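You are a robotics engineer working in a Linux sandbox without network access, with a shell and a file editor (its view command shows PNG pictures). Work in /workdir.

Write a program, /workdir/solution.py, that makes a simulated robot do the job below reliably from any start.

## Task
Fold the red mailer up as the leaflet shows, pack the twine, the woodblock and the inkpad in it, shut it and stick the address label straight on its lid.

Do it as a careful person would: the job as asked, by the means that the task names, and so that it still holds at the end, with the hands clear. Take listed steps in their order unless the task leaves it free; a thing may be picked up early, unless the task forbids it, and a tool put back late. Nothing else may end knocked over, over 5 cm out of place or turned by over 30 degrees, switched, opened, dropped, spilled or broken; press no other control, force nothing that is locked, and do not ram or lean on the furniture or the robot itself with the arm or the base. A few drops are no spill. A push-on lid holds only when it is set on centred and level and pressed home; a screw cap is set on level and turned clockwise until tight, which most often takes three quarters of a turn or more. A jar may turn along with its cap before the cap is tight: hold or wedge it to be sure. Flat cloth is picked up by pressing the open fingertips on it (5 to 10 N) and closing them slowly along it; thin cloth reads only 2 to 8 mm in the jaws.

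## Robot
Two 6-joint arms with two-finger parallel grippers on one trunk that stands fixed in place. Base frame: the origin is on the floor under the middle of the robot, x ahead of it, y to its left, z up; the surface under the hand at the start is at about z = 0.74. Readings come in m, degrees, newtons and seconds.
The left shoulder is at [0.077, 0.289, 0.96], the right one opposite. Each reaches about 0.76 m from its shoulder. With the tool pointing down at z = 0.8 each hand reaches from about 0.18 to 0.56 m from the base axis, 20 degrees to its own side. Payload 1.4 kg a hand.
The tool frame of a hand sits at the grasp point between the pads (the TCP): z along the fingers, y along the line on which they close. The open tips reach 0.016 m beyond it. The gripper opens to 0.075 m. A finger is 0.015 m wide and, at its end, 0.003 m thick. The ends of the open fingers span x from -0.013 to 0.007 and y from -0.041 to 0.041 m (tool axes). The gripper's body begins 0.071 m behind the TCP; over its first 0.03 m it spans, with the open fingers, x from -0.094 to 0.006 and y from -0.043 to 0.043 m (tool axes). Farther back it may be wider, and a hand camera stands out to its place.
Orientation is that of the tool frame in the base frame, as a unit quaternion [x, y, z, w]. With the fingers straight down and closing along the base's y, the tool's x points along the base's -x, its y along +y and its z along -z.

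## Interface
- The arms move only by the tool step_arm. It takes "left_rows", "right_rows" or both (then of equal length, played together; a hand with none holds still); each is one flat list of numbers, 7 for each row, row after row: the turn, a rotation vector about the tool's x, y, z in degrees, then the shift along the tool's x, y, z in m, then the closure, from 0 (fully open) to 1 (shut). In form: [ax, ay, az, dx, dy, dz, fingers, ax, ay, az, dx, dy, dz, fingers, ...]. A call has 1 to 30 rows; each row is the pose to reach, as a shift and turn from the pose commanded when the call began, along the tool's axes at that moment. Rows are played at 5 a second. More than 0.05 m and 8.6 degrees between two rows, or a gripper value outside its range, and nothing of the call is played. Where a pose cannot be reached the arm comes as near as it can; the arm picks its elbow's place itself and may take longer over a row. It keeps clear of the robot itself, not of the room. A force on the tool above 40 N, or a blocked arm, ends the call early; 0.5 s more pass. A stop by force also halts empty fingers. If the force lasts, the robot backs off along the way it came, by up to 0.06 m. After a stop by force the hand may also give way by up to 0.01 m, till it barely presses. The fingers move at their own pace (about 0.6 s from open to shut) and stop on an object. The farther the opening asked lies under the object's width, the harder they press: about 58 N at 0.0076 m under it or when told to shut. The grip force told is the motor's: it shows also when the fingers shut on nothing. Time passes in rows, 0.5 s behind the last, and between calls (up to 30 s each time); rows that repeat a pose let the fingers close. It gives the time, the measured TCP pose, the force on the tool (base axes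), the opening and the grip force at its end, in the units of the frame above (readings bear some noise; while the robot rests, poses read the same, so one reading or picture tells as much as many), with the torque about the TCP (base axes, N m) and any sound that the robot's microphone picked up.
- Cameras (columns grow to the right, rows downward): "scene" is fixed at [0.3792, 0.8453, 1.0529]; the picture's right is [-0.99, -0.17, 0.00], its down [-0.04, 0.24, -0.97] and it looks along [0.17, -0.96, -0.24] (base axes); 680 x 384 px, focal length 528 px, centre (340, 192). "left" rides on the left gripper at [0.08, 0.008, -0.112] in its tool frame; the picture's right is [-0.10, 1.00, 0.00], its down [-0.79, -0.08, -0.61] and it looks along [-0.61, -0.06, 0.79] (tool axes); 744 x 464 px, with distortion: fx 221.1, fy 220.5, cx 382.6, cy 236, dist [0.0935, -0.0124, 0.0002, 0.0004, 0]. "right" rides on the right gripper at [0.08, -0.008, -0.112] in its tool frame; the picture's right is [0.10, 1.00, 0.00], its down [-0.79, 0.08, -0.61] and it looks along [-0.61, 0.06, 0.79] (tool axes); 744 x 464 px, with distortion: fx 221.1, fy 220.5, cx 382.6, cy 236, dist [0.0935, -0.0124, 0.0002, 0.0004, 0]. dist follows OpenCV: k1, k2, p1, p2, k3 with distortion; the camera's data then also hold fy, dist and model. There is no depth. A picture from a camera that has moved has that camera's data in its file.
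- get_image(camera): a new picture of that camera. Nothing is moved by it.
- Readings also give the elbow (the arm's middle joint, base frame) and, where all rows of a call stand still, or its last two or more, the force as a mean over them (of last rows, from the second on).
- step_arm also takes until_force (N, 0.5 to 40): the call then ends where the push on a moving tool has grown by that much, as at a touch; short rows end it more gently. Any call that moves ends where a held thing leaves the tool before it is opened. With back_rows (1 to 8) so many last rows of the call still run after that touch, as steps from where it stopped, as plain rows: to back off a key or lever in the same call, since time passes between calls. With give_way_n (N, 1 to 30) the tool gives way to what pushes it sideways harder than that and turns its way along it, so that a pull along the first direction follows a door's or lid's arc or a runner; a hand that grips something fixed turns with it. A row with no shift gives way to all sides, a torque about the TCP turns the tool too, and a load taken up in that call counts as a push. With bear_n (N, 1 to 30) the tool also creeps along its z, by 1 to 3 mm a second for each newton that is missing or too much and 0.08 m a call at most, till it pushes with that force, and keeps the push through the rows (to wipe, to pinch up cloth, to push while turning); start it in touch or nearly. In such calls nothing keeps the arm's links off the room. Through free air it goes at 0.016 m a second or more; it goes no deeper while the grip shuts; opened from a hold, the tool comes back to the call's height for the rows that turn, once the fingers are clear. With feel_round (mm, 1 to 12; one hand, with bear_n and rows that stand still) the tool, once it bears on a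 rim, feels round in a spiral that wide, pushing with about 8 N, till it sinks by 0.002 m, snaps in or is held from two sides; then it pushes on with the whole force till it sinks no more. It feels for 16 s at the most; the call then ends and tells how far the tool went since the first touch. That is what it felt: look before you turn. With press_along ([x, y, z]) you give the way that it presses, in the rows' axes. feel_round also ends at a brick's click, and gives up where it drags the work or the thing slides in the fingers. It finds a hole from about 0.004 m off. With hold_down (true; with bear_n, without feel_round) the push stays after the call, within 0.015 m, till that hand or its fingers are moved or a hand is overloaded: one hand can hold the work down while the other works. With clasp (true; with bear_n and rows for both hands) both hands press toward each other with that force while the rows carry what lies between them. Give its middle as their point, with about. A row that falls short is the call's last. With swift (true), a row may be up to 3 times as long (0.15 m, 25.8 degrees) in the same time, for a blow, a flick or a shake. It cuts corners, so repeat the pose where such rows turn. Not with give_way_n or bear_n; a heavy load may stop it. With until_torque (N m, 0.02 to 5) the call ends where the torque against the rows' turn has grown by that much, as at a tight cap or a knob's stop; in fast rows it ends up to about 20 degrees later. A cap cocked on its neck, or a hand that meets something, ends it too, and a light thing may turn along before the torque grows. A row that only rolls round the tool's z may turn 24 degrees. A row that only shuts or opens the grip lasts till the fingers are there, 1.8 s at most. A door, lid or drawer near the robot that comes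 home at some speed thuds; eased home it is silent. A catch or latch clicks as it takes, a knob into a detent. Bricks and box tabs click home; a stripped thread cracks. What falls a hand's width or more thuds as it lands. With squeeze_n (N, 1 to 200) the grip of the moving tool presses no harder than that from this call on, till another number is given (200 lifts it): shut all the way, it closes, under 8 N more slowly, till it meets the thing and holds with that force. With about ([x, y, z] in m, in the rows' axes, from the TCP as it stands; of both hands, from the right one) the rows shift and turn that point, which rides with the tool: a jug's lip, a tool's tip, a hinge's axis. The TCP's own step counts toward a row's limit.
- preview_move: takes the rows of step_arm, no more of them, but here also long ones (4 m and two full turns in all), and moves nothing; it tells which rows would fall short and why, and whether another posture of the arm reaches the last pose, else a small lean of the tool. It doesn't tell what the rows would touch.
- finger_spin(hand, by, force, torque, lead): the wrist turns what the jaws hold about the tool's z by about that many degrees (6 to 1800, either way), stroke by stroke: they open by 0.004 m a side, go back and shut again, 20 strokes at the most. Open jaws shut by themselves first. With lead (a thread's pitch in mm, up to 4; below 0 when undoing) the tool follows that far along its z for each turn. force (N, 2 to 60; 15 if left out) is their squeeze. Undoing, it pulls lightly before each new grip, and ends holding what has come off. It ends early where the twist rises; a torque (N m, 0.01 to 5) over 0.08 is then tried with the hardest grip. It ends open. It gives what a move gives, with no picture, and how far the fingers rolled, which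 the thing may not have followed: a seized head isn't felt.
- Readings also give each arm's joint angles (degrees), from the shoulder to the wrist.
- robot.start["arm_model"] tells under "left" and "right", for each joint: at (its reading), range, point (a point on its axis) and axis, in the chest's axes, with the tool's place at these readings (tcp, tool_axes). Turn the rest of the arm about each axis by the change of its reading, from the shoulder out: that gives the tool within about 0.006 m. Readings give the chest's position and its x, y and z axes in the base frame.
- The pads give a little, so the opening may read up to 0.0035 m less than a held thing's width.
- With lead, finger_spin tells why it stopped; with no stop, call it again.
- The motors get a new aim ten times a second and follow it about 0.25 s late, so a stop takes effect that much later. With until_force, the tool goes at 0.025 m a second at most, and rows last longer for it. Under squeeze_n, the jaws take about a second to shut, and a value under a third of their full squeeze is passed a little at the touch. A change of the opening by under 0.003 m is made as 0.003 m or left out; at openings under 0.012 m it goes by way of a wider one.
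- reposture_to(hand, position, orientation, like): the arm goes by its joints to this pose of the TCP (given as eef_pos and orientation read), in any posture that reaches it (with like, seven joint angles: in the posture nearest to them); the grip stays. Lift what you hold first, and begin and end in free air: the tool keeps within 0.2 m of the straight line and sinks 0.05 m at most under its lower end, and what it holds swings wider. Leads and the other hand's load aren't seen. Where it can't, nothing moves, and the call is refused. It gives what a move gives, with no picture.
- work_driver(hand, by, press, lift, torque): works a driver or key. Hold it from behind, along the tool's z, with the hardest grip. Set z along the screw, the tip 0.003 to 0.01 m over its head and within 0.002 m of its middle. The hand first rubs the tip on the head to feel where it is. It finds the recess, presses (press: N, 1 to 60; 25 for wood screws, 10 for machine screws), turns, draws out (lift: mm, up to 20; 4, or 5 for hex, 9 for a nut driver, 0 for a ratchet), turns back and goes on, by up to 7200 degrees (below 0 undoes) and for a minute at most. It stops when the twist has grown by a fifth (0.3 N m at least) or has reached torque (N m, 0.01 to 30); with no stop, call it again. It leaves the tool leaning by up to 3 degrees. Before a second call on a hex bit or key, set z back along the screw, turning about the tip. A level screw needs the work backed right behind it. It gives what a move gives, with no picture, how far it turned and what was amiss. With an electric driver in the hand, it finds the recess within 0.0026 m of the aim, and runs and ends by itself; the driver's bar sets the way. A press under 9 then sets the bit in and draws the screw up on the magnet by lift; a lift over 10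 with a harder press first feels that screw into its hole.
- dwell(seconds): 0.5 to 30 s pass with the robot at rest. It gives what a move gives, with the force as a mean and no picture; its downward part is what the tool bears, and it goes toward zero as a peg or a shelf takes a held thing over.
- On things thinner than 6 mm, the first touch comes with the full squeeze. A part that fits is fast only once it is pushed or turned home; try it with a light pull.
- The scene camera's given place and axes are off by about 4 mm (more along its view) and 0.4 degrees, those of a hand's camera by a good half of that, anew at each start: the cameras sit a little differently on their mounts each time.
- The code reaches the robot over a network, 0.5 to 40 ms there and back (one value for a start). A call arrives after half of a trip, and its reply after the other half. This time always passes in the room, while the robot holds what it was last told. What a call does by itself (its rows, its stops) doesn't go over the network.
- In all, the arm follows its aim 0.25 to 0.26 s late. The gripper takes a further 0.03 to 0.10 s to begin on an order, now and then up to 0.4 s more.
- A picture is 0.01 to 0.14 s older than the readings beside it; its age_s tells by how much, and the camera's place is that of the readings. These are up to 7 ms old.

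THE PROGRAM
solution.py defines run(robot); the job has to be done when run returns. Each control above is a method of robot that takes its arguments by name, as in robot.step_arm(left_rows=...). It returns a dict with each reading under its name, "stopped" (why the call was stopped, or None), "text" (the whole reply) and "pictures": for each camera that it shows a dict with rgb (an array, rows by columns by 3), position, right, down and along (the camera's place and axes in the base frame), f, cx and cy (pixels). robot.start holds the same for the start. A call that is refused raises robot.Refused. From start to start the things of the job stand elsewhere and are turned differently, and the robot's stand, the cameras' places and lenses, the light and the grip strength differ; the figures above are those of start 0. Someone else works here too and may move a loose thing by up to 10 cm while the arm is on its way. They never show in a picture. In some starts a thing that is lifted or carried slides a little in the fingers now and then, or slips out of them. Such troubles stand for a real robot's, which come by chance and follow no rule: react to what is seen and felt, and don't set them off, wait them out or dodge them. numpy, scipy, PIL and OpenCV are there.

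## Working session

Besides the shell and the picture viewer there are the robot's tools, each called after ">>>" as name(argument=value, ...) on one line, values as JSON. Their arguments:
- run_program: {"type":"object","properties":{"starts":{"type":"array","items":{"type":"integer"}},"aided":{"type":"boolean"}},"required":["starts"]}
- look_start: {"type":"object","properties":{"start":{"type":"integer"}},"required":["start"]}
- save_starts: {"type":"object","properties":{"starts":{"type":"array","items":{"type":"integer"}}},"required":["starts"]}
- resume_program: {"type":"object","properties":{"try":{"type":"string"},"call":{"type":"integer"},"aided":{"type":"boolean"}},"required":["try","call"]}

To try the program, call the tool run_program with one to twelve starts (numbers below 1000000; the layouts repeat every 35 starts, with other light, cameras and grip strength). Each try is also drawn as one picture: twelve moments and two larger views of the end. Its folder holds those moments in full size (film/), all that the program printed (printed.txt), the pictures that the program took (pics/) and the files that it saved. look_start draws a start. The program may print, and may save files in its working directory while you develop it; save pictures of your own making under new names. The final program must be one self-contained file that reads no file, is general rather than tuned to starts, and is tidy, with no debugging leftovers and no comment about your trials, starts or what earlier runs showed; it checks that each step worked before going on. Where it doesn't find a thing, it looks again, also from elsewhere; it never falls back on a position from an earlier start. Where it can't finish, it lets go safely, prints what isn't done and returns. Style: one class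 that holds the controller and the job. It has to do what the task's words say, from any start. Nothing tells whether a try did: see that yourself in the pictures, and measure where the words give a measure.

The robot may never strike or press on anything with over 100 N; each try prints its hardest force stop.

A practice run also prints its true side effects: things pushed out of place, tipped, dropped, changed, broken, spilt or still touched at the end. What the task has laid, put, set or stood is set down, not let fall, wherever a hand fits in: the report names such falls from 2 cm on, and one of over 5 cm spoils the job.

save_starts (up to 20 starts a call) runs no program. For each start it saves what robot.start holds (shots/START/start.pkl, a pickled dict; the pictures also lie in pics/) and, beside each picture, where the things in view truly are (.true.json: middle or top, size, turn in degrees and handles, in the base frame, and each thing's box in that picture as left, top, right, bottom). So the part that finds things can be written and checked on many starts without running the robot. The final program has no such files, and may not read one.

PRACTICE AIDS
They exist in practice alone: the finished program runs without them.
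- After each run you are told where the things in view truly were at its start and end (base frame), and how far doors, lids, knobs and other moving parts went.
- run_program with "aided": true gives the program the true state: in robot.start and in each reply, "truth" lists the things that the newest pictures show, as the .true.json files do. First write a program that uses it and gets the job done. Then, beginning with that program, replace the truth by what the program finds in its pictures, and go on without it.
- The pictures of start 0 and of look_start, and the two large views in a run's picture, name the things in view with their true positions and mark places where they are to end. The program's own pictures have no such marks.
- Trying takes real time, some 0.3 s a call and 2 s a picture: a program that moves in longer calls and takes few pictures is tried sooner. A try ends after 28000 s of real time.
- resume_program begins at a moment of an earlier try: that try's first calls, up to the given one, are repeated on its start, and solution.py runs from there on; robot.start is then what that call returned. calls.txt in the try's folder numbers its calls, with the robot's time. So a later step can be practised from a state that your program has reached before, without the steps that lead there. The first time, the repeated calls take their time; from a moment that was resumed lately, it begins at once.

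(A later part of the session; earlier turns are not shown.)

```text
truly, parts that move: red mailer back wall turns from 90 (shut) to 0 (open) degrees: -0 at the start, -0.1 to 151.6 on the way, 90.9 at the end; red mailer right back ear turns from 90 (shut) to 0 (open) degrees: 0 at the start, -40.2 to 163.4 on the way, 89.5 at the end; red mailer right outer wall turns from 90 (shut) to 0 (open) degrees: -0 at the start, -0.1 to 90.5 on the way, 89.5 at the end; red mailer lid turns from 90 (shut) to 0 (open) degrees: -0 at the start, -36.7 to 91.5 on the way, 91.5 at the end; red mailer right lid wing turns from 90 (shut) to 0 (open) degrees: 0 at the start, -1.4 to 172 on the way, 102 at the end; red mailer right wall top turns from 90 (shut) to 0 (open) degrees: 0 at the start, 0 to 98.9 on the way, 85.2 at the end; red mailer left back ear turns from 90 (shut) to 0 (open) degrees: 0 at the start, -16.8 to 172 on the way, 89.5 at the end; red mailer right inner wall turns from 90 (shut) to 0 (open) degrees: 0 at the start, 0 to 106.6 on the way, 94 at the end

start 595: the program ran to its end; ended at 777 s after 483 calls; force stops 0; side effects: none; picture: runs/117_start595/film.png
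truly, at the start (base frame, m): red mailer middle [0.474, -0.104, 0.741], turned -37.0 degrees; twine middle [0.673, 0.295, 0.749], turned 90.0 degrees; red mailer inside top [0.476, -0.1, 0.743], turned -37.0 degrees; woodblock middle [0.413, 0.23, 0.749], turned 170.0 degrees; inkpad middle [0.558, 0.279, 0.749], turned 117.0 degrees; address label middle [0.399, -0.369, 0.815], turned -76.0 degrees; red mailer left front ear middle [0.336, -0.106, 0.741], turned to -0.0 degrees (shut 90.0, open 0.0); red mailer left outer wall middle [0.38, -0.034, 0.741], turned to -0.0 degrees (shut 90.0, open 0.0); red mailer left wall top middle [0.354, -0.014, 0.741], turned to 0.0 degrees (shut 90.0, open 0.0); red mailer left inner wall middle [0.328, 0.005, 0.741], turned to 0.0 degrees (shut 90.0, open 0.0); red mailer front wall middle [0.423, -0.172, 0.741], turned to 0.0 degrees (shut 90.0, open 0.0); red mailer left back ear middle [0.436, 0.029, 0.741], turned to 0.0 degrees (shut 90.0, open 0.0); red mailer back wall middle [0.525, -0.035, 0.741], turned to -0.0 degrees (shut 90.0, open 0.0); red mailer right front ear middle [0.512, -0.237, 0.741], turned to -0.0 degrees (shut 90.0, open 0.0); label feeder middle [0.441, -0.358, 0.777], turned -76.0 degrees; red mailer right outer wall middle [0.568, -0.174, 0.741], turned to -0.0 degrees (shut 90.0, open 0.0)
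truly, at the end (base frame, m): red mailer middle [0.436, 0.004, 0.741], turned -53.0 degrees; address label middle [0.446, -0.011, 0.799], turned -53.0 degrees; label feeder middle [0.441, -0.358, 0.777], turned -76.0 degrees; red mailer left wall top middle [0.385, 0.072, 0.799], turned to 93.1 degrees (shut 90.0, open 0.0); red mailer left outer wall middle [0.383, 0.075, 0.771], turned to 89.5 degrees (shut 90.0, open 0.0); red mailer left inner wall middle [0.387, 0.069, 0.771], turned to 86.2 degrees (shut 90.0, open 0.0); red mailer left lid wing middle [0.393, 0.062, 0.776], turned to 103.2 degrees (shut 90.0, open 0.0); red mailer right wall top middle [0.487, -0.065, 0.8], turned to 87.9 degrees (shut 90.0, open 0.0); red mailer front wall middle [0.39, -0.03, 0.77], turned to 89.3 degrees (shut 90.0, open 0.0); red mailer tuck flap middle [0.393, -0.028, 0.769], turned to 88.1 degrees (shut 90.0, open 0.0); red mailer right outer wall middle [0.489, -0.067, 0.771], turned to 89.5 degrees (shut 90.0, open 0.0); red mailer right inner wall middle [0.485, -0.062, 0.771], turned to 91.4 degrees (shut 90.0, open 0.0); red mailer right lid wing middle [0.48, -0.054, 0.776], turned to 102.0 degrees (shut 90.0, open 0.0); red mailer lid middle [0.436, 0.004, 0.797], turned to 91.5 degrees (shut 90.0, open 0.0); red mailer back wall middle [0.481, 0.037, 0.771], turned to 91.0 degrees (shut 90.0, open 0.0); folded red t-shirt middle [0.495, -0.595, 0.771], turned -89.0 degrees
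truly, parts that move: red mailer left front ear turns from 90 (shut) to 0 (open) degrees: -0 at the start, -49.5 to 167.6 on the way, 89.5 at the end; red mailer left outer wall turns from 90 (shut) to 0 (open) degrees: -0 at the start, -0 to 90.5 on the way, 89.5 at the end; red mailer left wall top turns from 90 (shut) to 0 (open) degrees: 0 at the start, 0 to 99 on the way, 93.1 at the end; red mailer left inner wall turns from 90 (shut) to 0 (open) degrees: 0 at the start, 0 to 101.2 on the way, 86.2 at the end; red mailer front wall turns from 90 (shut) to 0 (open) degrees: 0 at the start, 0 to 154.1 on the way, 89.3 at the end; red mailer left back ear turns from 90 (shut) to 0 (open) degrees: 0 at the start, -14.2 to 172 on the way, 89.5 at the end; red mailer back wall turns from 90 (shut) to 0 (open) degrees: -0 at the start, -0.1 to 150.1 on the way, 91 at the end; red mailer right front ear turns from 90 (shut) to 0 (open) degrees: -0 at the start, -49.5 to 161.7 on the way, 89.5 at the end

start 597: the program ran to its end; ended at 855 s after 542 calls; force stops 0; side effects: none; picture: runs/117_start597/film.png
truly, at the start (base frame, m): red mailer middle [0.356, -0.052, 0.741], turned -87.0 degrees; twine middle [0.532, 0.299, 0.749], turned 71.0 degrees; red mailer inside top [0.36, -0.052, 0.743], turned -87.0 degrees; woodblock middle [0.648, 0.156, 0.749], turned -138.0 degrees; inkpad middle [0.417, 0.219, 0.749], turned -46.0 degrees; address label middle [0.485, -0.29, 0.815], turned -107.0 degrees; red mailer front wall middle [0.271, -0.056, 0.741], turned to 0.0 degrees (shut 90.0, open 0.0); red mailer right front ear middle [0.278, -0.166, 0.741], turned to -0.0 degrees (shut 90.0, open 0.0); red mailer left inner wall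 middle [0.347, 0.129, 0.741], turned to 0.0 degrees (shut 90.0, open 0.0); red mailer right outer wall middle [0.362, -0.169, 0.741], turned to -0.0 degrees (shut 90.0, open 0.0); red mailer left wall top middle [0.349, 0.098, 0.741], turned to 0.0 degrees (shut 90.0, open 0.0); red mailer right wall top middle [0.364, -0.202, 0.741], turned to 0.0 degrees (shut 90.0, open 0.0); red mailer back wall middle [0.442, -0.048, 0.741], turned to -0.0 degrees (shut 90.0, open 0.0); red mailer left outer wall middle [0.351, 0.065, 0.741], turned to -0.0 degrees (shut 90.0, open 0.0); red mailer right inner wall middle [0.365, -0.233, 0.741], turned to 0.0 degrees (shut 90.0, open 0.0); red mailer right back ear middle [0.446, -0.157, 0.741], turned to 0.0 degrees (shut 90.0, open 0.0)
truly, at the end (base frame, m): red mailer middle [0.429, -0.004, 0.741], turned -55.0 degrees; address label middle [0.439, -0.016, 0.799], turned -55.0 degrees; label feeder middle [0.526, -0.302, 0.777], turned -107.0 degrees; red mailer left wall top middle [0.38, 0.066, 0.799], turned to 90.7 degrees (shut 90.0, open 0.0); red mailer left outer wall middle [0.378, 0.068, 0.771], turned to 89.5 degrees (shut 90.0, open 0.0); red mailer left inner wall middle [0.382, 0.063, 0.771], turned to 88.6 degrees (shut 90.0, open 0.0); red mailer left lid wing middle [0.388, 0.055, 0.776], turned to 103.2 degrees (shut 90.0, open 0.0); red mailer right wall top middle [0.477, -0.074, 0.8], turned to 88.8 degrees (shut 90.0, open 0.0); red mailer front wall middle [0.382, -0.037, 0.77], turned to 89.4 degrees (shut 90.0, open 0.0); red mailer right outer wall middle [0.479, -0.077, 0.771], turned to 89.5 degrees (shut 90.0, open 0.0); red mailer tuck flap middle [0.384, -0.035, 0.769], turned to 88.0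 degrees (shut 90.0, open 0.0); red mailer right inner wall middle [0.475, -0.071, 0.771], turned to 90.5 degrees (shut 90.0, open 0.0); red mailer right lid wing middle [0.471, -0.064, 0.776], turned to 102.0 degrees (shut 90.0, open 0.0); red mailer lid middle [0.429, -0.004, 0.797], turned to 91.5 degrees (shut 90.0, open 0.0); red mailer back wall middle [0.475, 0.028, 0.771], turned to 90.9 degrees (shut 90.0, open 0.0); folded red t-shirt middle [0.445, -0.645, 0.771], turned -89.0 degrees
truly, parts that move: red mailer front wall turns from 90 (shut) to 0 (open) degrees: 0 at the start, 0 to 154 on the way, 89.4 at the end; red mailer right front ear turns from 90 (shut) to 0 (open) degrees: -0 at the start, -47.9 to 164.8 on the way, 89.5 at the end; red mailer left inner wall turns from 90 (shut) to 0 (open) degrees: 0 at the start, 0 to 106.5 on the way, 88.6 at the end; red mailer right outer wall turns from 90 (shut) to 0 (open) degrees: -0 at the start, -0 to 90.4 on the way, 89.5 at the end; red mailer left wall top turns from 90 (shut) to 0 (open) degrees: 0 at the start, -0.1 to 99.1 on the way, 90.7 at the end; red mailer right wall top turns from 90 (shut) to 0 (open) degrees: 0 at the start, 0 to 99.3 on the way, 88.8 at the end; red mailer back wall turns from 90 (shut) to 0 (open) degrees: -0 at the start, -0.1 to 154.3 on the way, 90.9 at the end; red mailer left outer wall turns from 90 (shut) to 0 (open) degrees: -0 at the start, -0 to 90.4 on the way, 89.5 at the end

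start 598: the program ran to its end; ended at 819 s after 527 calls; force stops 1, the hardest at 40 N; side effects: none; picture: runs/117_start598/film.png
truly, at the start (base frame, m): red mailer middle [0.359, -0.117, 0.741], turned -93.0 degrees; twine middle [0.274, 0.153, 0.749], turned -117.0 degrees; red mailer inside top [0.363, -0.118, 0.743], turned -93.0 degrees; woodblock middle [0.401, 0.208, 0.749], turned 101.0 degrees; inkpad middle [0.562, 0.115, 0.749], turned 58.0 degrees; address label middle [0.489, -0.397, 0.815], turned -98.0 degrees; red mailer front wall middle [0.274, -0.113, 0.741], turned to 0.0 degrees (shut 90.0, open 0.0); red mailer left front ear middle [0.281, -0.003, 0.741], turned to -0.0 degrees (shut 90.0, open 0.0); red mailer right front ear middle [0.269, -0.222, 0.741], turned to -0.0 degrees (shut 90.0, open 0.0); red mailer left inner wall middle [0.369, 0.064, 0.741], turned to 0.0 degrees (shut 90.0, open 0.0); red mailer left wall top middle [0.367, 0.032, 0.741], turned to 0.0 degrees (shut 90.0, open 0.0); red mailer right outer wall middle [0.352, -0.235, 0.741], turned to -0.0 degrees (shut 90.0, open 0.0); red mailer left outer wall middle [0.365, 0.0, 0.741], turned to -0.0 degrees (shut 90.0, open 0.0); red mailer right wall top middle [0.35, -0.267, 0.741], turned to 0.0 degrees (shut 90.0, open 0.0); red mailer back wall middle [0.444, -0.122, 0.741], turned to -0.0 degrees (shut 90.0, open 0.0); red mailer right back ear middle [0.437, -0.232, 0.741], turned to 0.0 degrees (shut 90.0, open 0.0)
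truly, at the end (base frame, m): red mailer middle [0.436, -0.016, 0.741], turned -53.0 degrees; address label middle [0.444, -0.03, 0.799], turned -52.0 degrees; label feeder middle [0.531, -0.403, 0.777], turned -98.0 degrees; red mailer left wall top middle [0.384, 0.052, 0.8], turned to 87.4 degrees (shut 90.0, open 0.0); red mailer right wall top middle [0.487, -0.084, 0.8], turned to 85.5 degrees (shut 90.0, open 0.0); red mailer left outer wall middle [0.382, 0.054, 0.771], turned to 89.5 degrees (shut 90.0, open 0.0); red mailer front wall middle [0.391, -0.05, 0.77], turned to 89.4 degrees (shut 90.0, open 0.0); red mailer left inner wall middle [0.386, 0.049, 0.771], turned to 91.9 degrees (shut 90.0, open 0.0); red mailer tuck flap middle [0.393, -0.049, 0.769], turned to 88.0 degrees (shut 90.0, open 0.0); red mailer left lid wing middle [0.393, 0.042, 0.776], turned to 103.3 degrees (shut 90.0, open 0.0); red mailer right outer wall middle [0.489, -0.086, 0.771], turned to 89.5 degrees (shut 90.0, open 0.0); red mailer right inner wall middle [0.485, -0.081, 0.772], turned to 93.8 degrees (shut 90.0, open 0.0); red mailer right lid wing middle [0.48, -0.073, 0.776], turned to 102.1 degrees (shut 90.0, open 0.0); red mailer lid middle [0.436, -0.016, 0.797], turned to 91.5 degrees (shut 90.0, open 0.0); red mailer back wall middle [0.48, 0.018, 0.771], turned to 90.9 degrees (shut 90.0, open 0.0); folded red t-shirt middle [0.395, -0.695, 0.771], turned -89.0 degrees
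truly, parts that move: red mailer front wall turns from 90 (shut) to 0 (open) degrees: 0 at the start, 0 to 151.4 on the way, 89.4 at the end; red mailer left front ear turns from 90 (shut) to 0 (open) degrees: -0 at the start, -15.4 to 161.9 on the way, 89.5 at the end; red mailer right front ear turns from 90 (shut) to 0 (open) degrees: -0 at the start, -38.5 to 165.5 on the way, 89.5 at the end; red mailer left inner wall turns from 90 (shut) to 0 (open) degrees: 0 at the start, 0 to 109.2 on the way, 91.9 at the end; red mailer left wall top turns from 90 (shut) to 0 (open) degrees: 0 at the start, 0 to 99.1 on the way, 87.4 at the end; red mailer right outer wall turns from 90 (shut) to 0 (open) degrees: -0 at the start, -0 to 90.4 on the way, 89.5 at the end; red mailer left outer wall turns from 90 (shut) to 0 (open) degrees: -0 at the start, -0 to 90.5 on the way, 89.5 at the end; red mailer right wall top turns from 90 (shut) to 0 (open) degrees: 0 at the start, 0 to 99.3 on the way, 85.5 at the end

start 599: the program ran to its end; ended at 939 s after 583 calls; force stops 0; side effects: none; picture: runs/117_start599/film.png
truly, at the start (base frame, m): red mailer middle [0.32, -0.044, 0.741], turned -14.0 degrees; twine middle [0.479, 0.328, 0.749], turned -108.0 degrees; red mailer inside top [0.321, -0.04, 0.743], turned -14.0 degrees; woodblock middle [0.35, 0.345, 0.749], turned -159.0 degrees; inkpad middle [0.571, 0.112, 0.749], turned -79.0 degrees; address label middle [0.246, -0.385, 0.815], turned -96.0 degrees; red mailer front wall middle [0.299, -0.126, 0.741], turned to 0.0 degrees (shut 90.0, open 0.0); red mailer right front ear middle [0.406, -0.153, 0.741], turned to -0.0 degrees (shut 90.0, open 0.0); red mailer right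 outer wall middle [0.434, -0.073, 0.741], turned to -0.0 degrees (shut 90.0, open 0.0); red mailer back wall middle [0.342, 0.039, 0.741], turned to -0.0 degrees (shut 90.0, open 0.0); red mailer left lid wing middle [0.268, 0.146, 0.741], turned to 0.0 degrees (shut 90.0, open 0.0); red mailer left front ear middle [0.193, -0.098, 0.741], turned to -0.0 degrees (shut 90.0, open 0.0); red mailer left outer wall middle [0.207, -0.014, 0.741], turned to -0.0 degrees (shut 90.0, open 0.0); red mailer lid middle [0.363, 0.12, 0.741], turned to -0.0 degrees (shut 90.0, open 0.0); red mailer right wall top middle [0.465, -0.081, 0.741], turned to 0.0 degrees (shut 90.0, open 0.0); red mailer tuck flap middle [0.383, 0.198, 0.741], turned to -0.0 degrees (shut 90.0, open 0.0)
truly, at the end (base frame, m): red mailer middle [0.437, -0.003, 0.741], turned -55.0 degrees; address label middle [0.443, -0.021, 0.799], turned -56.0 degrees; label feeder middle [0.283, -0.386, 0.777], turned -96.0 degrees; red mailer left wall top middle [0.388, 0.067, 0.8], turned to 90.4 degrees (shut 90.0, open 0.0); red mailer left outer wall middle [0.386, 0.069, 0.771], turned to 89.5 degrees (shut 90.0, open 0.0); red mailer left inner wall middle [0.39, 0.064, 0.771], turned to 88.9 degrees (shut 90.0, open 0.0); red mailer left lid wing middle [0.396, 0.056, 0.776], turned to 103.2 degrees (shut 90.0, open 0.0); red mailer right wall top middle [0.485, -0.073, 0.799], turned to 94.7 degrees (shut 90.0, open 0.0); folded red t-shirt middle [0.345, -0.595, 0.771], turned -89.0 degrees; red mailer front wall middle [0.39, -0.036, 0.77], turned to 89.4 degrees (shut 90.0, open 0.0); red mailer right outer wall middle [0.487, -0.076, 0.771], turned to 89.6 degrees (shut 90.0, open 0.0); red mailer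 tuck flap middle [0.393, -0.034, 0.769], turned to 88.0 degrees (shut 90.0, open 0.0); red mailer right inner wall middle [0.483, -0.07, 0.77], turned to 84.6 degrees (shut 90.0, open 0.0); red mailer right lid wing middle [0.479, -0.063, 0.776], turned to 101.9 degrees (shut 90.0, open 0.0); folded red t-shirt middle [0.355, -0.591, 0.75], turned -91.0 degrees; red mailer lid middle [0.437, -0.003, 0.797], turned to 91.5 degrees (shut 90.0, open 0.0)
truly, parts that move: red mailer front wall turns from 90 (shut) to 0 (open) degrees: 0 at the start, 0 to 155.2 on the way, 89.4 at the end; red mailer right front ear turns from 90 (shut) to 0 (open) degrees: -0 at the start, -53 to 165.4 on the way, 89.5 at the end; red mailer right outer wall turns from 90 (shut) to 0 (open) degrees: -0 at the start, -0 to 90.5 on the way, 89.6 at the end; red mailer back wall turns from 90 (shut) to 0 (open) degrees: -0 at the start, -0.1 to 153.2 on the way, 90.9 at the end; red mailer left lid wing turns from 90 (shut) to 0 (open) degrees: 0 at the start, 0 to 172 on the way, 103.2 at the end; red mailer left front ear turns from 90 (shut) to 0 (open) degrees: -0 at the start, -53 to 164.8 on the way, 89.5 at the end; red mailer left outer wall turns from 90 (shut) to 0 (open) degrees: -0 at the start, -0 to 90.5 on the way, 89.5 at the end; red mailer lid turns from 90 (shut) to 0 (open) degrees: -0 at the start, -38 to 91.5 on the way, 91.5 at the end

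start 600: the program ran to its end; ended at 868 s after 594 calls; force stops 0; side effects: none; picture: runs/117_start600/film.png
truly, at the start (base frame, m): red mailer middle [0.471, -0.14, 0.741], turned 129.0 degrees; twine middle [0.429, 0.229, 0.749], turned -64.0 degrees; red mailer inside top [0.468, -0.142, 0.743], turned 129.0 degrees; woodblock middle [0.536, 0.138, 0.749], turned 140.0 degrees; inkpad middle [0.382, 0.134, 0.749], turned 113.0 degrees; address label middle [0.593, -0.436, 0.815], turned -78.0 degrees; red mailer right lid wing middle [0.277, -0.17, 0.741], turned to 0.0 degrees (shut 90.0, open 0.0); red mailer right back ear middle [0.337, -0.107, 0.741], turned to 0.0 degrees (shut 90.0, open 0.0); red mailer lid middle [0.339, -0.246, 0.741], turned to -0.0 degrees (shut 90.0, open 0.0); red mailer back wall middle [0.405, -0.193, 0.741], turned to -0.0 degrees (shut 90.0, open 0.0); red mailer tuck flap middle [0.277, -0.296, 0.741], turned to -0.0 degrees (shut 90.0, open 0.0); red mailer right outer wall middle [0.398, -0.048, 0.741], turned to -0.0 degrees (shut 90.0, open 0.0); red mailer right wall top middle [0.377, -0.023, 0.741], turned to 0.0 degrees (shut 90.0, open 0.0); red mailer right inner wall middle [0.358, 0.002, 0.741], turned to 0.0 degrees (shut 90.0, open 0.0); red mailer left lid wing middle [0.4, -0.323, 0.741], turned to 0.0 degrees (shut 90.0, open 0.0); red mailer left back ear middle [0.475, -0.278, 0.741], turned to 0.0 degrees (shut 90.0, open 0.0)
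truly, at the end (base frame, m): red mailer middle [0.445, -0.037, 0.741], turned -51.0 degrees; address label middle [0.456, -0.055, 0.799], turned -50.0 degrees; red mailer right front ear middle [0.475, -0.123, 0.769], turned to 89.5 degrees (shut 90.0, open 0.0); red mailer front wall middle [0.401, -0.073, 0.77], turned to 89.4 degrees (shut 90.0, open 0.0); red mailer right wall top middle [0.499, -0.102, 0.8], turned to 85.3 degrees (shut 90.0, open 0.0); red mailer tuck flap middle [0.404, -0.071, 0.769], turned to 88.1 degrees (shut 90.0, open 0.0); red mailer left wall top middle [0.391, 0.029, 0.8], turned to 87.5 degrees (shut 90.0, open 0.0); red mailer right outer wall middle [0.502, -0.105, 0.771], turned to 89.5 degrees (shut 90.0, open 0.0); red mailer right lid wing middle [0.492, -0.092, 0.776], turned to 102.1 degrees (shut 90.0, open 0.0); red mailer right inner wall middle [0.497, -0.099, 0.772], turned to 93.9 degrees (shut 90.0, open 0.0); red mailer left outer wall middle [0.389, 0.032, 0.771], turned to 89.5 degrees (shut 90.0, open 0.0); red mailer lid middle [0.446, -0.036, 0.797], turned to 91.5 degrees (shut 90.0, open 0.0); red mailer left inner wall middle [0.394, 0.026, 0.771], turned to 91.8 degrees (shut 90.0, open 0.0); red mailer left lid wing middle [0.4, 0.019, 0.776], turned to 103.3 degrees (shut 90.0, open 0.0); label feeder middle [0.635, -0.427, 0.777], turned -78.0 degrees; red mailer back wall middle [0.489, -0.001, 0.771], turned to 90.9 degrees (shut 90.0, open 0.0)
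truly, parts that move: red mailer right lid wing turns from 90 (shut) to 0 (open) degrees: 0 at the start, -0.9 to 172 on the way, 102.1 at the end; red mailer right back ear turns from 90 (shut) to 0 (open) degrees: 0 at the start, -40.2 to 162.1 on the way, 89.5 at the end; red mailer lid turns from 90 (shut) to 0 (open) degrees: -0 at the start, -35.5 to 91.5 on the way, 91.5 at the end; red mailer back wall turns from 90 (shut) to 0 (open) degrees: -0 at the start, -0.1 to 151.5 on the way, 90.9 at the end; red mailer tuck flap turns from 90 (shut) to 0 (open) degrees: -0 at the start, -18.3 to 116 on the way, 88.1 at the end; red mailer right outer wall turns from 90 (shut) to 0 (open) degrees: -0 at the start, -0 to 90.5 on the way, 89.5 at the end; red mailer right wall top turns from 90 (shut) to 0 (open) degrees: 0 at the start, 0 to 99.1 on the way, 85.3 at the end; red mailer right inner wall turns from 90 (shut) to 0 (open) degrees: 0 at the start, 0 to 110.2 on the way, 93.9 at the end

start 601: the program ran to its end; ended at 779 s after 496 calls; force stops 0; side effects: none; picture: runs/117_start601/film.png
truly, at the start (base frame, m): red mailer middle [0.377, -0.02, 0.741], turned 124.0 degrees; twine middle [0.586, 0.315, 0.749], turned -79.0 degrees; red mailer inside top [0.374, -0.022, 0.743], turned 124.0 degrees; woodblock middle [0.352, 0.272, 0.749], turned 63.0 degrees; inkpad middle [0.459, 0.26, 0.749], turned -124.0 degrees; address label middle [0.297, -0.332, 0.815], turned -124.0 degrees; red mailer back wall middle [0.307, -0.068, 0.741], turned to -0.0 degrees (shut 90.0, open 0.0); red mailer left back ear middle [0.37, -0.158, 0.741], turned to 0.0 degrees (shut 90.0, open 0.0); red mailer lid middle [0.237, -0.116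, 0.741], turned to -0.0 degrees (shut 90.0, open 0.0); red mailer right front ear middle [0.385, 0.118, 0.741], turned to -0.0 degrees (shut 90.0, open 0.0); red mailer right inner wall middle [0.275, 0.13, 0.741], turned to 0.0 degrees (shut 90.0, open 0.0); red mailer left lid wing middle [0.292, -0.197, 0.741], turned to 0.0 degrees (shut 90.0, open 0.0); red mailer left outer wall middle [0.444, -0.117, 0.741], turned to -0.0 degrees (shut 90.0, open 0.0); red mailer right wall top middle [0.293, 0.104, 0.741], turned to 0.0 degrees (shut 90.0, open 0.0); red mailer right outer wall middle [0.311, 0.077, 0.741], turned to -0.0 degrees (shut 90.0, open 0.0); red mailer right back ear middle [0.246, 0.023, 0.741], turned to 0.0 degrees (shut 90.0, open 0.0)
truly, at the end (base frame, m): address label middle [0.446, -0.048, 0.799], turned -94.0 degrees; label feeder middle [0.332, -0.356, 0.777], turned -124.0 degrees; red mailer right wall top middle [0.444, -0.113, 0.8], turned to 82.9 degrees (shut 90.0, open 0.0); red mailer right outer wall middle [0.444, -0.117, 0.771], turned to 89.6 degrees (shut 90.0, open 0.0); red mailer right inner wall middle [0.445, -0.11, 0.772], turned to 96.3 degrees (shut 90.0, open 0.0); red mailer left wall top middle [0.454, 0.057, 0.8], turned to 83.4 degrees (shut 90.0, open 0.0); red mailer left inner wall middle [0.454, 0.053, 0.772], turned to 95.9 degrees (shut 90.0, open 0.0); folded red t-shirt middle [0.395, -0.595, 0.771], turned -89.0 degrees; red mailer lid middle [0.45, -0.028, 0.797], turned to 91.5 degrees (shut 90.0, open 0.0); red mailer front wall middle [0.393, -0.025, 0.77], turned to 89.4 degrees (shut 90.0, open 0.0); red mailer tuck flap middle [0.396, -0.025, 0.769], turned to 88.0 degrees (shut 90.0, open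 0.0); folded red t-shirt middle [0.405, -0.59, 0.75], turned -91.0 degrees; red mailer back wall middle [0.505, -0.032, 0.771], turned to 90.9 degrees (shut 90.0, open 0.0)
truly, parts that move: red mailer back wall turns from 90 (shut) to 0 (open) degrees: -0 at the start, -0.1 to 152 on the way, 90.9 at the end; red mailer left back ear turns from 90 (shut) to 0 (open) degrees: 0 at the start, -41.7 to 172 on the way, 89.5 at the end; red mailer lid turns from 90 (shut) to 0 (open) degrees: -0 at the start, -35.4 to 91.5 on the way, 91.5 at the end; red mailer right front ear turns from 90 (shut) to 0 (open) degrees: -0 at the start, -44.9 to 166.2 on the way, 89.5 at the end; red mailer right inner wall turns from 90 (shut) to 0 (open) degrees: 0 at the start, 0 to 109.9 on the way, 96.3 at the end; red mailer left lid wing turns from 90 (shut) to 0 (open) degrees: 0 at the start, 0 to 172 on the way, 103.3 at the end; red mailer left outer wall turns from 90 (shut) to 0 (open) degrees: -0 at the start, -0 to 90.4 on the way, 89.6 at the end; red mailer right wall top turns from 90 (shut) to 0 (open) degrees: 0 at the start, 0 to 99.1 on the way, 82.9 at the end

start 603: the program ran to its end; ended at 816 s after 518 calls; force stops 0; side effects: none; picture: runs/117_start603/film.png
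truly, at the start (base frame, m): red mailer middle [0.47, -0.073, 0.741], turned -114.0 degrees; twine middle [0.405, 0.149, 0.749], turned -34.0 degrees; red mailer inside top [0.474, -0.075, 0.743], turned -114.0 degrees; woodblock middle [0.574, 0.284, 0.749], turned -128.0 degrees; inkpad middle [0.771, 0.209, 0.749], turned 106.0 degrees; address label middle [0.646, -0.359, 0.815], turned -66.0 degrees; red mailer right front ear middle [0.349, -0.14, 0.741], turned to -0.0 degrees (shut 90.0, open 0.0); red mailer front wall middle [0.392, -0.039, 0.741], turned to 0.0 degrees (shut 90.0, open 0.0); red mailer right outer wall middle [0.423, -0.181, 0.741], turned to -0.0 degrees (shut 90.0, open 0.0); red mailer right wall top middle [0.409, -0.21, 0.741], turned to 0.0 degrees (shut 90.0, open 0.0); red mailer left front ear middle [0.438, 0.061, 0.741], turned to -0.0 degrees (shut 90.0, open 0.0); red mailer right inner wall middle [0.397, -0.24, 0.741], turned to 0.0 degrees (shut 90.0, open 0.0); red mailer left inner wall middle [0.544, 0.093, 0.741], turned to 0.0 degrees (shut 90.0, open 0.0); red mailer left wall top middle [0.531, 0.064, 0.741], turned to 0.0 degrees (shut 90.0, open 0.0); red mailer right back ear middle [0.503, -0.208, 0.741], turned to 0.0 degrees (shut 90.0, open 0.0); red mailer left outer wall middle [0.518, 0.034, 0.741], turned to -0.0 degrees (shut 90.0, open 0.0)
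truly, at the end (base frame, m): red mailer middle [0.44, -0.011, 0.741], turned -54.0 degrees; address label middle [0.452, -0.022, 0.799], turned -53.0 degrees; red mailer left wall top middle [0.39, 0.058, 0.8], turned to 90.4 degrees (shut 90.0, open 0.0); red mailer left outer wall middle [0.388, 0.061, 0.771], turned to 89.5 degrees (shut 90.0, open 0.0); red mailer right wall top middle [0.49, -0.08, 0.8], turned to 88.0 degrees (shut 90.0, open 0.0); red mailer left inner wall middle [0.392, 0.055, 0.771], turned to 88.9 degrees (shut 90.0, open 0.0); red mailer left lid wing middle [0.398, 0.048, 0.776], turned to 103.2 degrees (shut 90.0, open 0.0); red mailer front wall middle [0.394, -0.044, 0.77], turned to 89.4 degrees (shut 90.0, open 0.0); red mailer tuck flap middle [0.396, -0.042, 0.769], turned to 88.0 degrees (shut 90.0, open 0.0); red mailer right outer wall middle [0.491, -0.083, 0.771], turned to 89.5 degrees (shut 90.0, open 0.0); red mailer right inner wall middle [0.487, -0.077, 0.771], turned to 91.3 degrees (shut 90.0, open 0.0); red mailer right lid wing middle [0.483, -0.07, 0.776], turned to 102.0 degrees (shut 90.0, open 0.0); red mailer lid middle [0.44, -0.011, 0.797], turned to 91.5 degrees (shut 90.0, open 0.0); red mailer back wall middle [0.485, 0.022, 0.771], turned to 90.9 degrees (shut 90.0, open 0.0); label feeder middle [0.685, -0.342, 0.777], turned -66.0 degrees; folded red t-shirt middle [0.545, -0.644, 0.771], turned -89.0 degrees
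truly, parts that move: red mailer right front ear turns from 90 (shut) to 0 (open) degrees: -0 at the start, -35.6 to 164.2 on the way, 89.5 at the end; red mailer front wall turns from 90 (shut) to 0 (open) degrees: 0 at the start, 0 to 150.7 on the way, 89.4 at the end; red mailer right outer wall turns from 90 (shut) to 0 (open) degrees: -0 at the start, -0 to 90.4 on the way, 89.5 at the end; red mailer right wall top turns from 90 (shut) to 0 (open) degrees: 0 at the start, 0 to 99.1 on the way, 88 at the end; red mailer left front ear turns from 90 (shut) to 0 (open) degrees: -0 at the start, -24.1 to 164 on the way, 89.5 at the end; red mailer right inner wall turns from 90 (shut) to 0 (open) degrees: 0 at the start, 0 to 103.2 on the way, 91.3 at the end; red mailer left inner wall turns from 90 (shut) to 0 (open) degrees: 0 at the start, 0 to 111.5 on the way, 88.9 at the end; red mailer left wall top turns from 90 (shut) to 0 (open) degrees: 0 at the start, 0 to 99.2 on the way, 90.4 at the end

start 604: the program ran to its end; ended at 839 s after 535 calls; force stops 1, the hardest at 40 N; side effects: none; picture: runs/117_start604/film.png
truly, at the start (base frame, m): red mailer middle [0.548, -0.07, 0.741], turned 115.0 degrees; twine middle [0.733, 0.188, 0.749], turned -88.0 degrees; red mailer inside top [0.544, -0.072, 0.743], turned 115.0 degrees; woodblock middle [0.604, 0.172, 0.749], turned 47.0 degrees; inkpad middle [0.401, 0.165, 0.749], turned -62.0 degrees; address label middle [0.442, -0.442, 0.815], turned -129.0 degrees; red mailer tuck flap middle [0.321, -0.174, 0.741], turned to -0.0 degrees (shut 90.0, open 0.0); red mailer right lid wing middle [0.352, -0.052, 0.741], turned to 0.0 degrees (shut 90.0, open 0.0); red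 mailer lid middle [0.394, -0.141, 0.741], turned to -0.0 degrees (shut 90.0, open 0.0); red mailer back wall middle [0.47, -0.106, 0.741], turned to -0.0 degrees (shut 90.0, open 0.0); red mailer left lid wing middle [0.434, -0.23, 0.741], turned to 0.0 degrees (shut 90.0, open 0.0); red mailer right back ear middle [0.425, -0.005, 0.741], turned to 0.0 degrees (shut 90.0, open 0.0); red mailer left back ear middle [0.517, -0.205, 0.741], turned to 0.0 degrees (shut 90.0, open 0.0); red mailer right outer wall middle [0.499, 0.037, 0.741], turned to -0.0 degrees (shut 90.0, open 0.0); red mailer right wall top middle [0.485, 0.066, 0.741], turned to 0.0 degrees (shut 90.0, open 0.0); red mailer right inner wall middle [0.472, 0.095, 0.741], turned to 0.0 degrees (shut 90.0, open 0.0)
truly, at the end (base frame, m): red mailer middle [0.438, -0.002, 0.741], turned -55.0 degrees; address label middle [0.442, -0.013, 0.799], turned -55.0 degrees; label feeder middle [0.475, -0.469, 0.777], turned -129.0 degrees; red mailer left wall top middle [0.389, 0.067, 0.8], turned to 89.5 degrees (shut 90.0, open 0.0); red mailer left outer wall middle [0.387, 0.07, 0.771], turned to 89.5 degrees (shut 90.0, open 0.0); red mailer left inner wall middle [0.391, 0.064, 0.771], turned to 89.8 degrees (shut 90.0, open 0.0); red mailer left lid wing middle [0.397, 0.057, 0.776], turned to 103.2 degrees (shut 90.0, open 0.0); red mailer right wall top middle [0.487, -0.072, 0.799], turned to 93.0 degrees (shut 90.0, open 0.0); red mailer front wall middle [0.392, -0.035, 0.77], turned to 89.4 degrees (shut 90.0, open 0.0); red mailer right outer wall middle [0.489, -0.074, 0.771], turned to 89.5 degrees (shut 90.0, open 0.0); red mailer tuck flap middle [0.394, -0.033, 0.769], turned to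 88.0 degrees (shut 90.0, open 0.0); red mailer right inner wall middle [0.485, -0.069, 0.771], turned to 86.3 degrees (shut 90.0, open 0.0); red mailer right lid wing middle [0.48, -0.061, 0.776], turned to 102.1 degrees (shut 90.0, open 0.0); red mailer lid middle [0.438, -0.002, 0.797], turned to 91.5 degrees (shut 90.0, open 0.0); red mailer back wall middle [0.484, 0.03, 0.771], turned to 90.9 degrees (shut 90.0, open 0.0)
truly, parts that move: red mailer tuck flap turns from 90 (shut) to 0 (open) degrees: -0 at the start, -18.5 to 116 on the way, 88 at the end; red mailer right lid wing turns from 90 (shut) to 0 (open) degrees: 0 at the start, -1.3 to 172 on the way, 102.1 at the end; red mailer lid turns from 90 (shut) to 0 (open) degrees: -0 at the start, -32.5 to 91.5 on the way, 91.5 at the end; red mailer back wall turns from 90 (shut) to 0 (open) degrees: -0 at the start, -0.1 to 149.5 on the way, 90.9 at the end; red mailer left lid wing turns from 90 (shut) to 0 (open) degrees: 0 at the start, 0 to 172 on the way, 103.2 at the end; red mailer right back ear turns from 90 (shut) to 0 (open) degrees: 0 at the start, -32.6 to 155.3 on the way, 89.5 at the end; red mailer left back ear turns from 90 (shut) to 0 (open) degrees: 0 at the start, -32.6 to 172 on the way, 89.5 at the end; red mailer right outer wall turns from 90 (shut) to 0 (open) degrees: -0 at the start, -0 to 90.4 on the way, 89.5 at the end

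start 605: the program ran to its end; ended at 800 s after 497 calls; force stops 0; side effects: none; picture: runs/117_start605/film.png
truly, at the start (base frame, m): red mailer middle [0.481, -0.071, 0.741], turned -125.0 degrees; twine middle [0.457, 0.277, 0.749], turned -7.0 degrees; red mailer inside top [0.484, -0.073, 0.743], turned -125.0 degrees; woodblock middle [0.43, 0.137, 0.749], turned -48.0 degrees; inkpad middle [0.558, 0.201, 0.749], turned 75.0 degrees; address label middle [0.396, -0.315, 0.815], turned -127.0 degrees; red mailer left front ear middle [0.475, 0.067, 0.741], turned to -0.0 degrees (shut 90.0, open 0.0); red mailer front wall middle [0.411, -0.022, 0.741], turned to 0.0 degrees (shut 90.0, open 0.0); red mailer right front ear middle [0.349, -0.113, 0.741], turned to -0.0 degrees (shut 90.0, open 0.0); red mailer right wall top middle [0.396, -0.194, 0.741], turned to 0.0 degrees (shut 90.0, open 0.0); red mailer right inner wall middle [0.377, -0.22, 0.741], turned to 0.0 degrees (shut 90.0, open 0.0); red mailer right outer wall middle [0.414, -0.167, 0.741], turned to -0.0 degrees (shut 90.0, open 0.0); red mailer left outer wall middle [0.548, 0.026, 0.741], turned to -0.0 degrees (shut 90.0, open 0.0); red mailer right back ear middle [0.487, -0.209, 0.741], turned to 0.0 degrees (shut 90.0, open 0.0); red mailer left wall top middle [0.567, 0.052, 0.741], turned to 0.0 degrees (shut 90.0, open 0.0); label feeder middle [0.43, -0.34, 0.777], turned -127.0 degrees
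truly, at the end (base frame, m): address label middle [0.429, -0.049, 0.799], turned -94.0 degrees; label feeder middle [0.43, -0.341, 0.777], turned -127.0 degrees; red mailer right wall top middle [0.423, -0.113, 0.8], turned to 82.2 degrees (shut 90.0, open 0.0); red mailer right outer wall middle [0.422, -0.117, 0.771], turned to 89.6 degrees (shut 90.0, open 0.0); red mailer right inner wall middle [0.423, -0.11, 0.772], turned to 97.1 degrees (shut 90.0, open 0.0); red mailer right lid wing middle [0.424, -0.101, 0.776], turned to 102.0 degrees (shut 90.0, open 0.0); red mailer left wall top middle [0.434, 0.057, 0.8], turned to 84.9 degrees (shut 90.0, open 0.0); red mailer left outer wall middle [0.434, 0.06, 0.771], turned to 89.5 degrees (shut 90.0, open 0.0); red mailer left inner wall middle [0.434, 0.053, 0.772], turned to 94.4 degrees (shut 90.0, open 0.0); red mailer left lid wing middle [0.434, 0.043, 0.776], turned to 103.3 degrees (shut 90.0, open 0.0); red mailer lid middle [0.429, -0.029, 0.797], turned to 91.5 degrees (shut 90.0, open 0.0); red mailer front wall middle [0.372, -0.025, 0.77], turned to 89.4 degrees (shut 90.0, open 0.0); red mailer tuck flap middle [0.375, -0.025, 0.769], turned to 88.0 degrees (shut 90.0, open 0.0); red mailer back wall middle [0.484, -0.032, 0.771], turned to 90.9 degrees (shut 90.0, open 0.0); folded red t-shirt middle [0.495, -0.594, 0.771], turned -89.0 degrees; folded red t-shirt middle [0.505, -0.59, 0.75], turned -91.0 degrees
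truly, parts that move: red mailer left front ear turns from 90 (shut) to 0 (open) degrees: -0 at the start, -61.1 to 166.3 on the way, 89.5 at the end; red mailer front wall turns from 90 (shut) to 0 (open) degrees: 0 at the start, 0 to 157.8 on the way, 89.4 at the end; red mailer right front ear turns from 90 (shut) to 0 (open) degrees: -0 at the start, -61.1 to 161.8 on the way, 89.5 at the end; red mailer right wall top turns from 90 (shut) to 0 (open) degrees: 0 at the start, 0 to 99.3 on the way, 82.2 at the end; red mailer right inner wall turns from 90 (shut) to 0 (open) degrees: 0 at the start, 0 to 107.8 on the way, 97.1 at the end; red mailer right outer wall turns from 90 (shut) to 0 (open) degrees: -0 at the start, -0 to 90.4 on the way, 89.6 at the end; red mailer left outer wall turns from 90 (shut) to 0 (open) degrees: -0 at the start, -0 to 90.5 on the way, 89.5 at the end; red mailer right back ear turns from 90 (shut) to 0 (open) degrees: 0 at the start, -49.2 to 161.3 on the way, 89.5 at the end
```

```bash
cd /workdir && cmp solution.py bak/final_117.py && echo same && wc -l solution.py && python3 -m py_compile solution.py && ls runs | tail -15 && grep -n "open(\|pickle\|truth\|imwrite\|np.save" solution.py | head
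```

```text
same
2258 solution.py
114_start573
115_start573
116_start573
117_start595
117_start597
117_start598
117_start599
117_start600
117_start601
117_start603
117_start604
117_start605
117_start608
117_start663
117_start698
```

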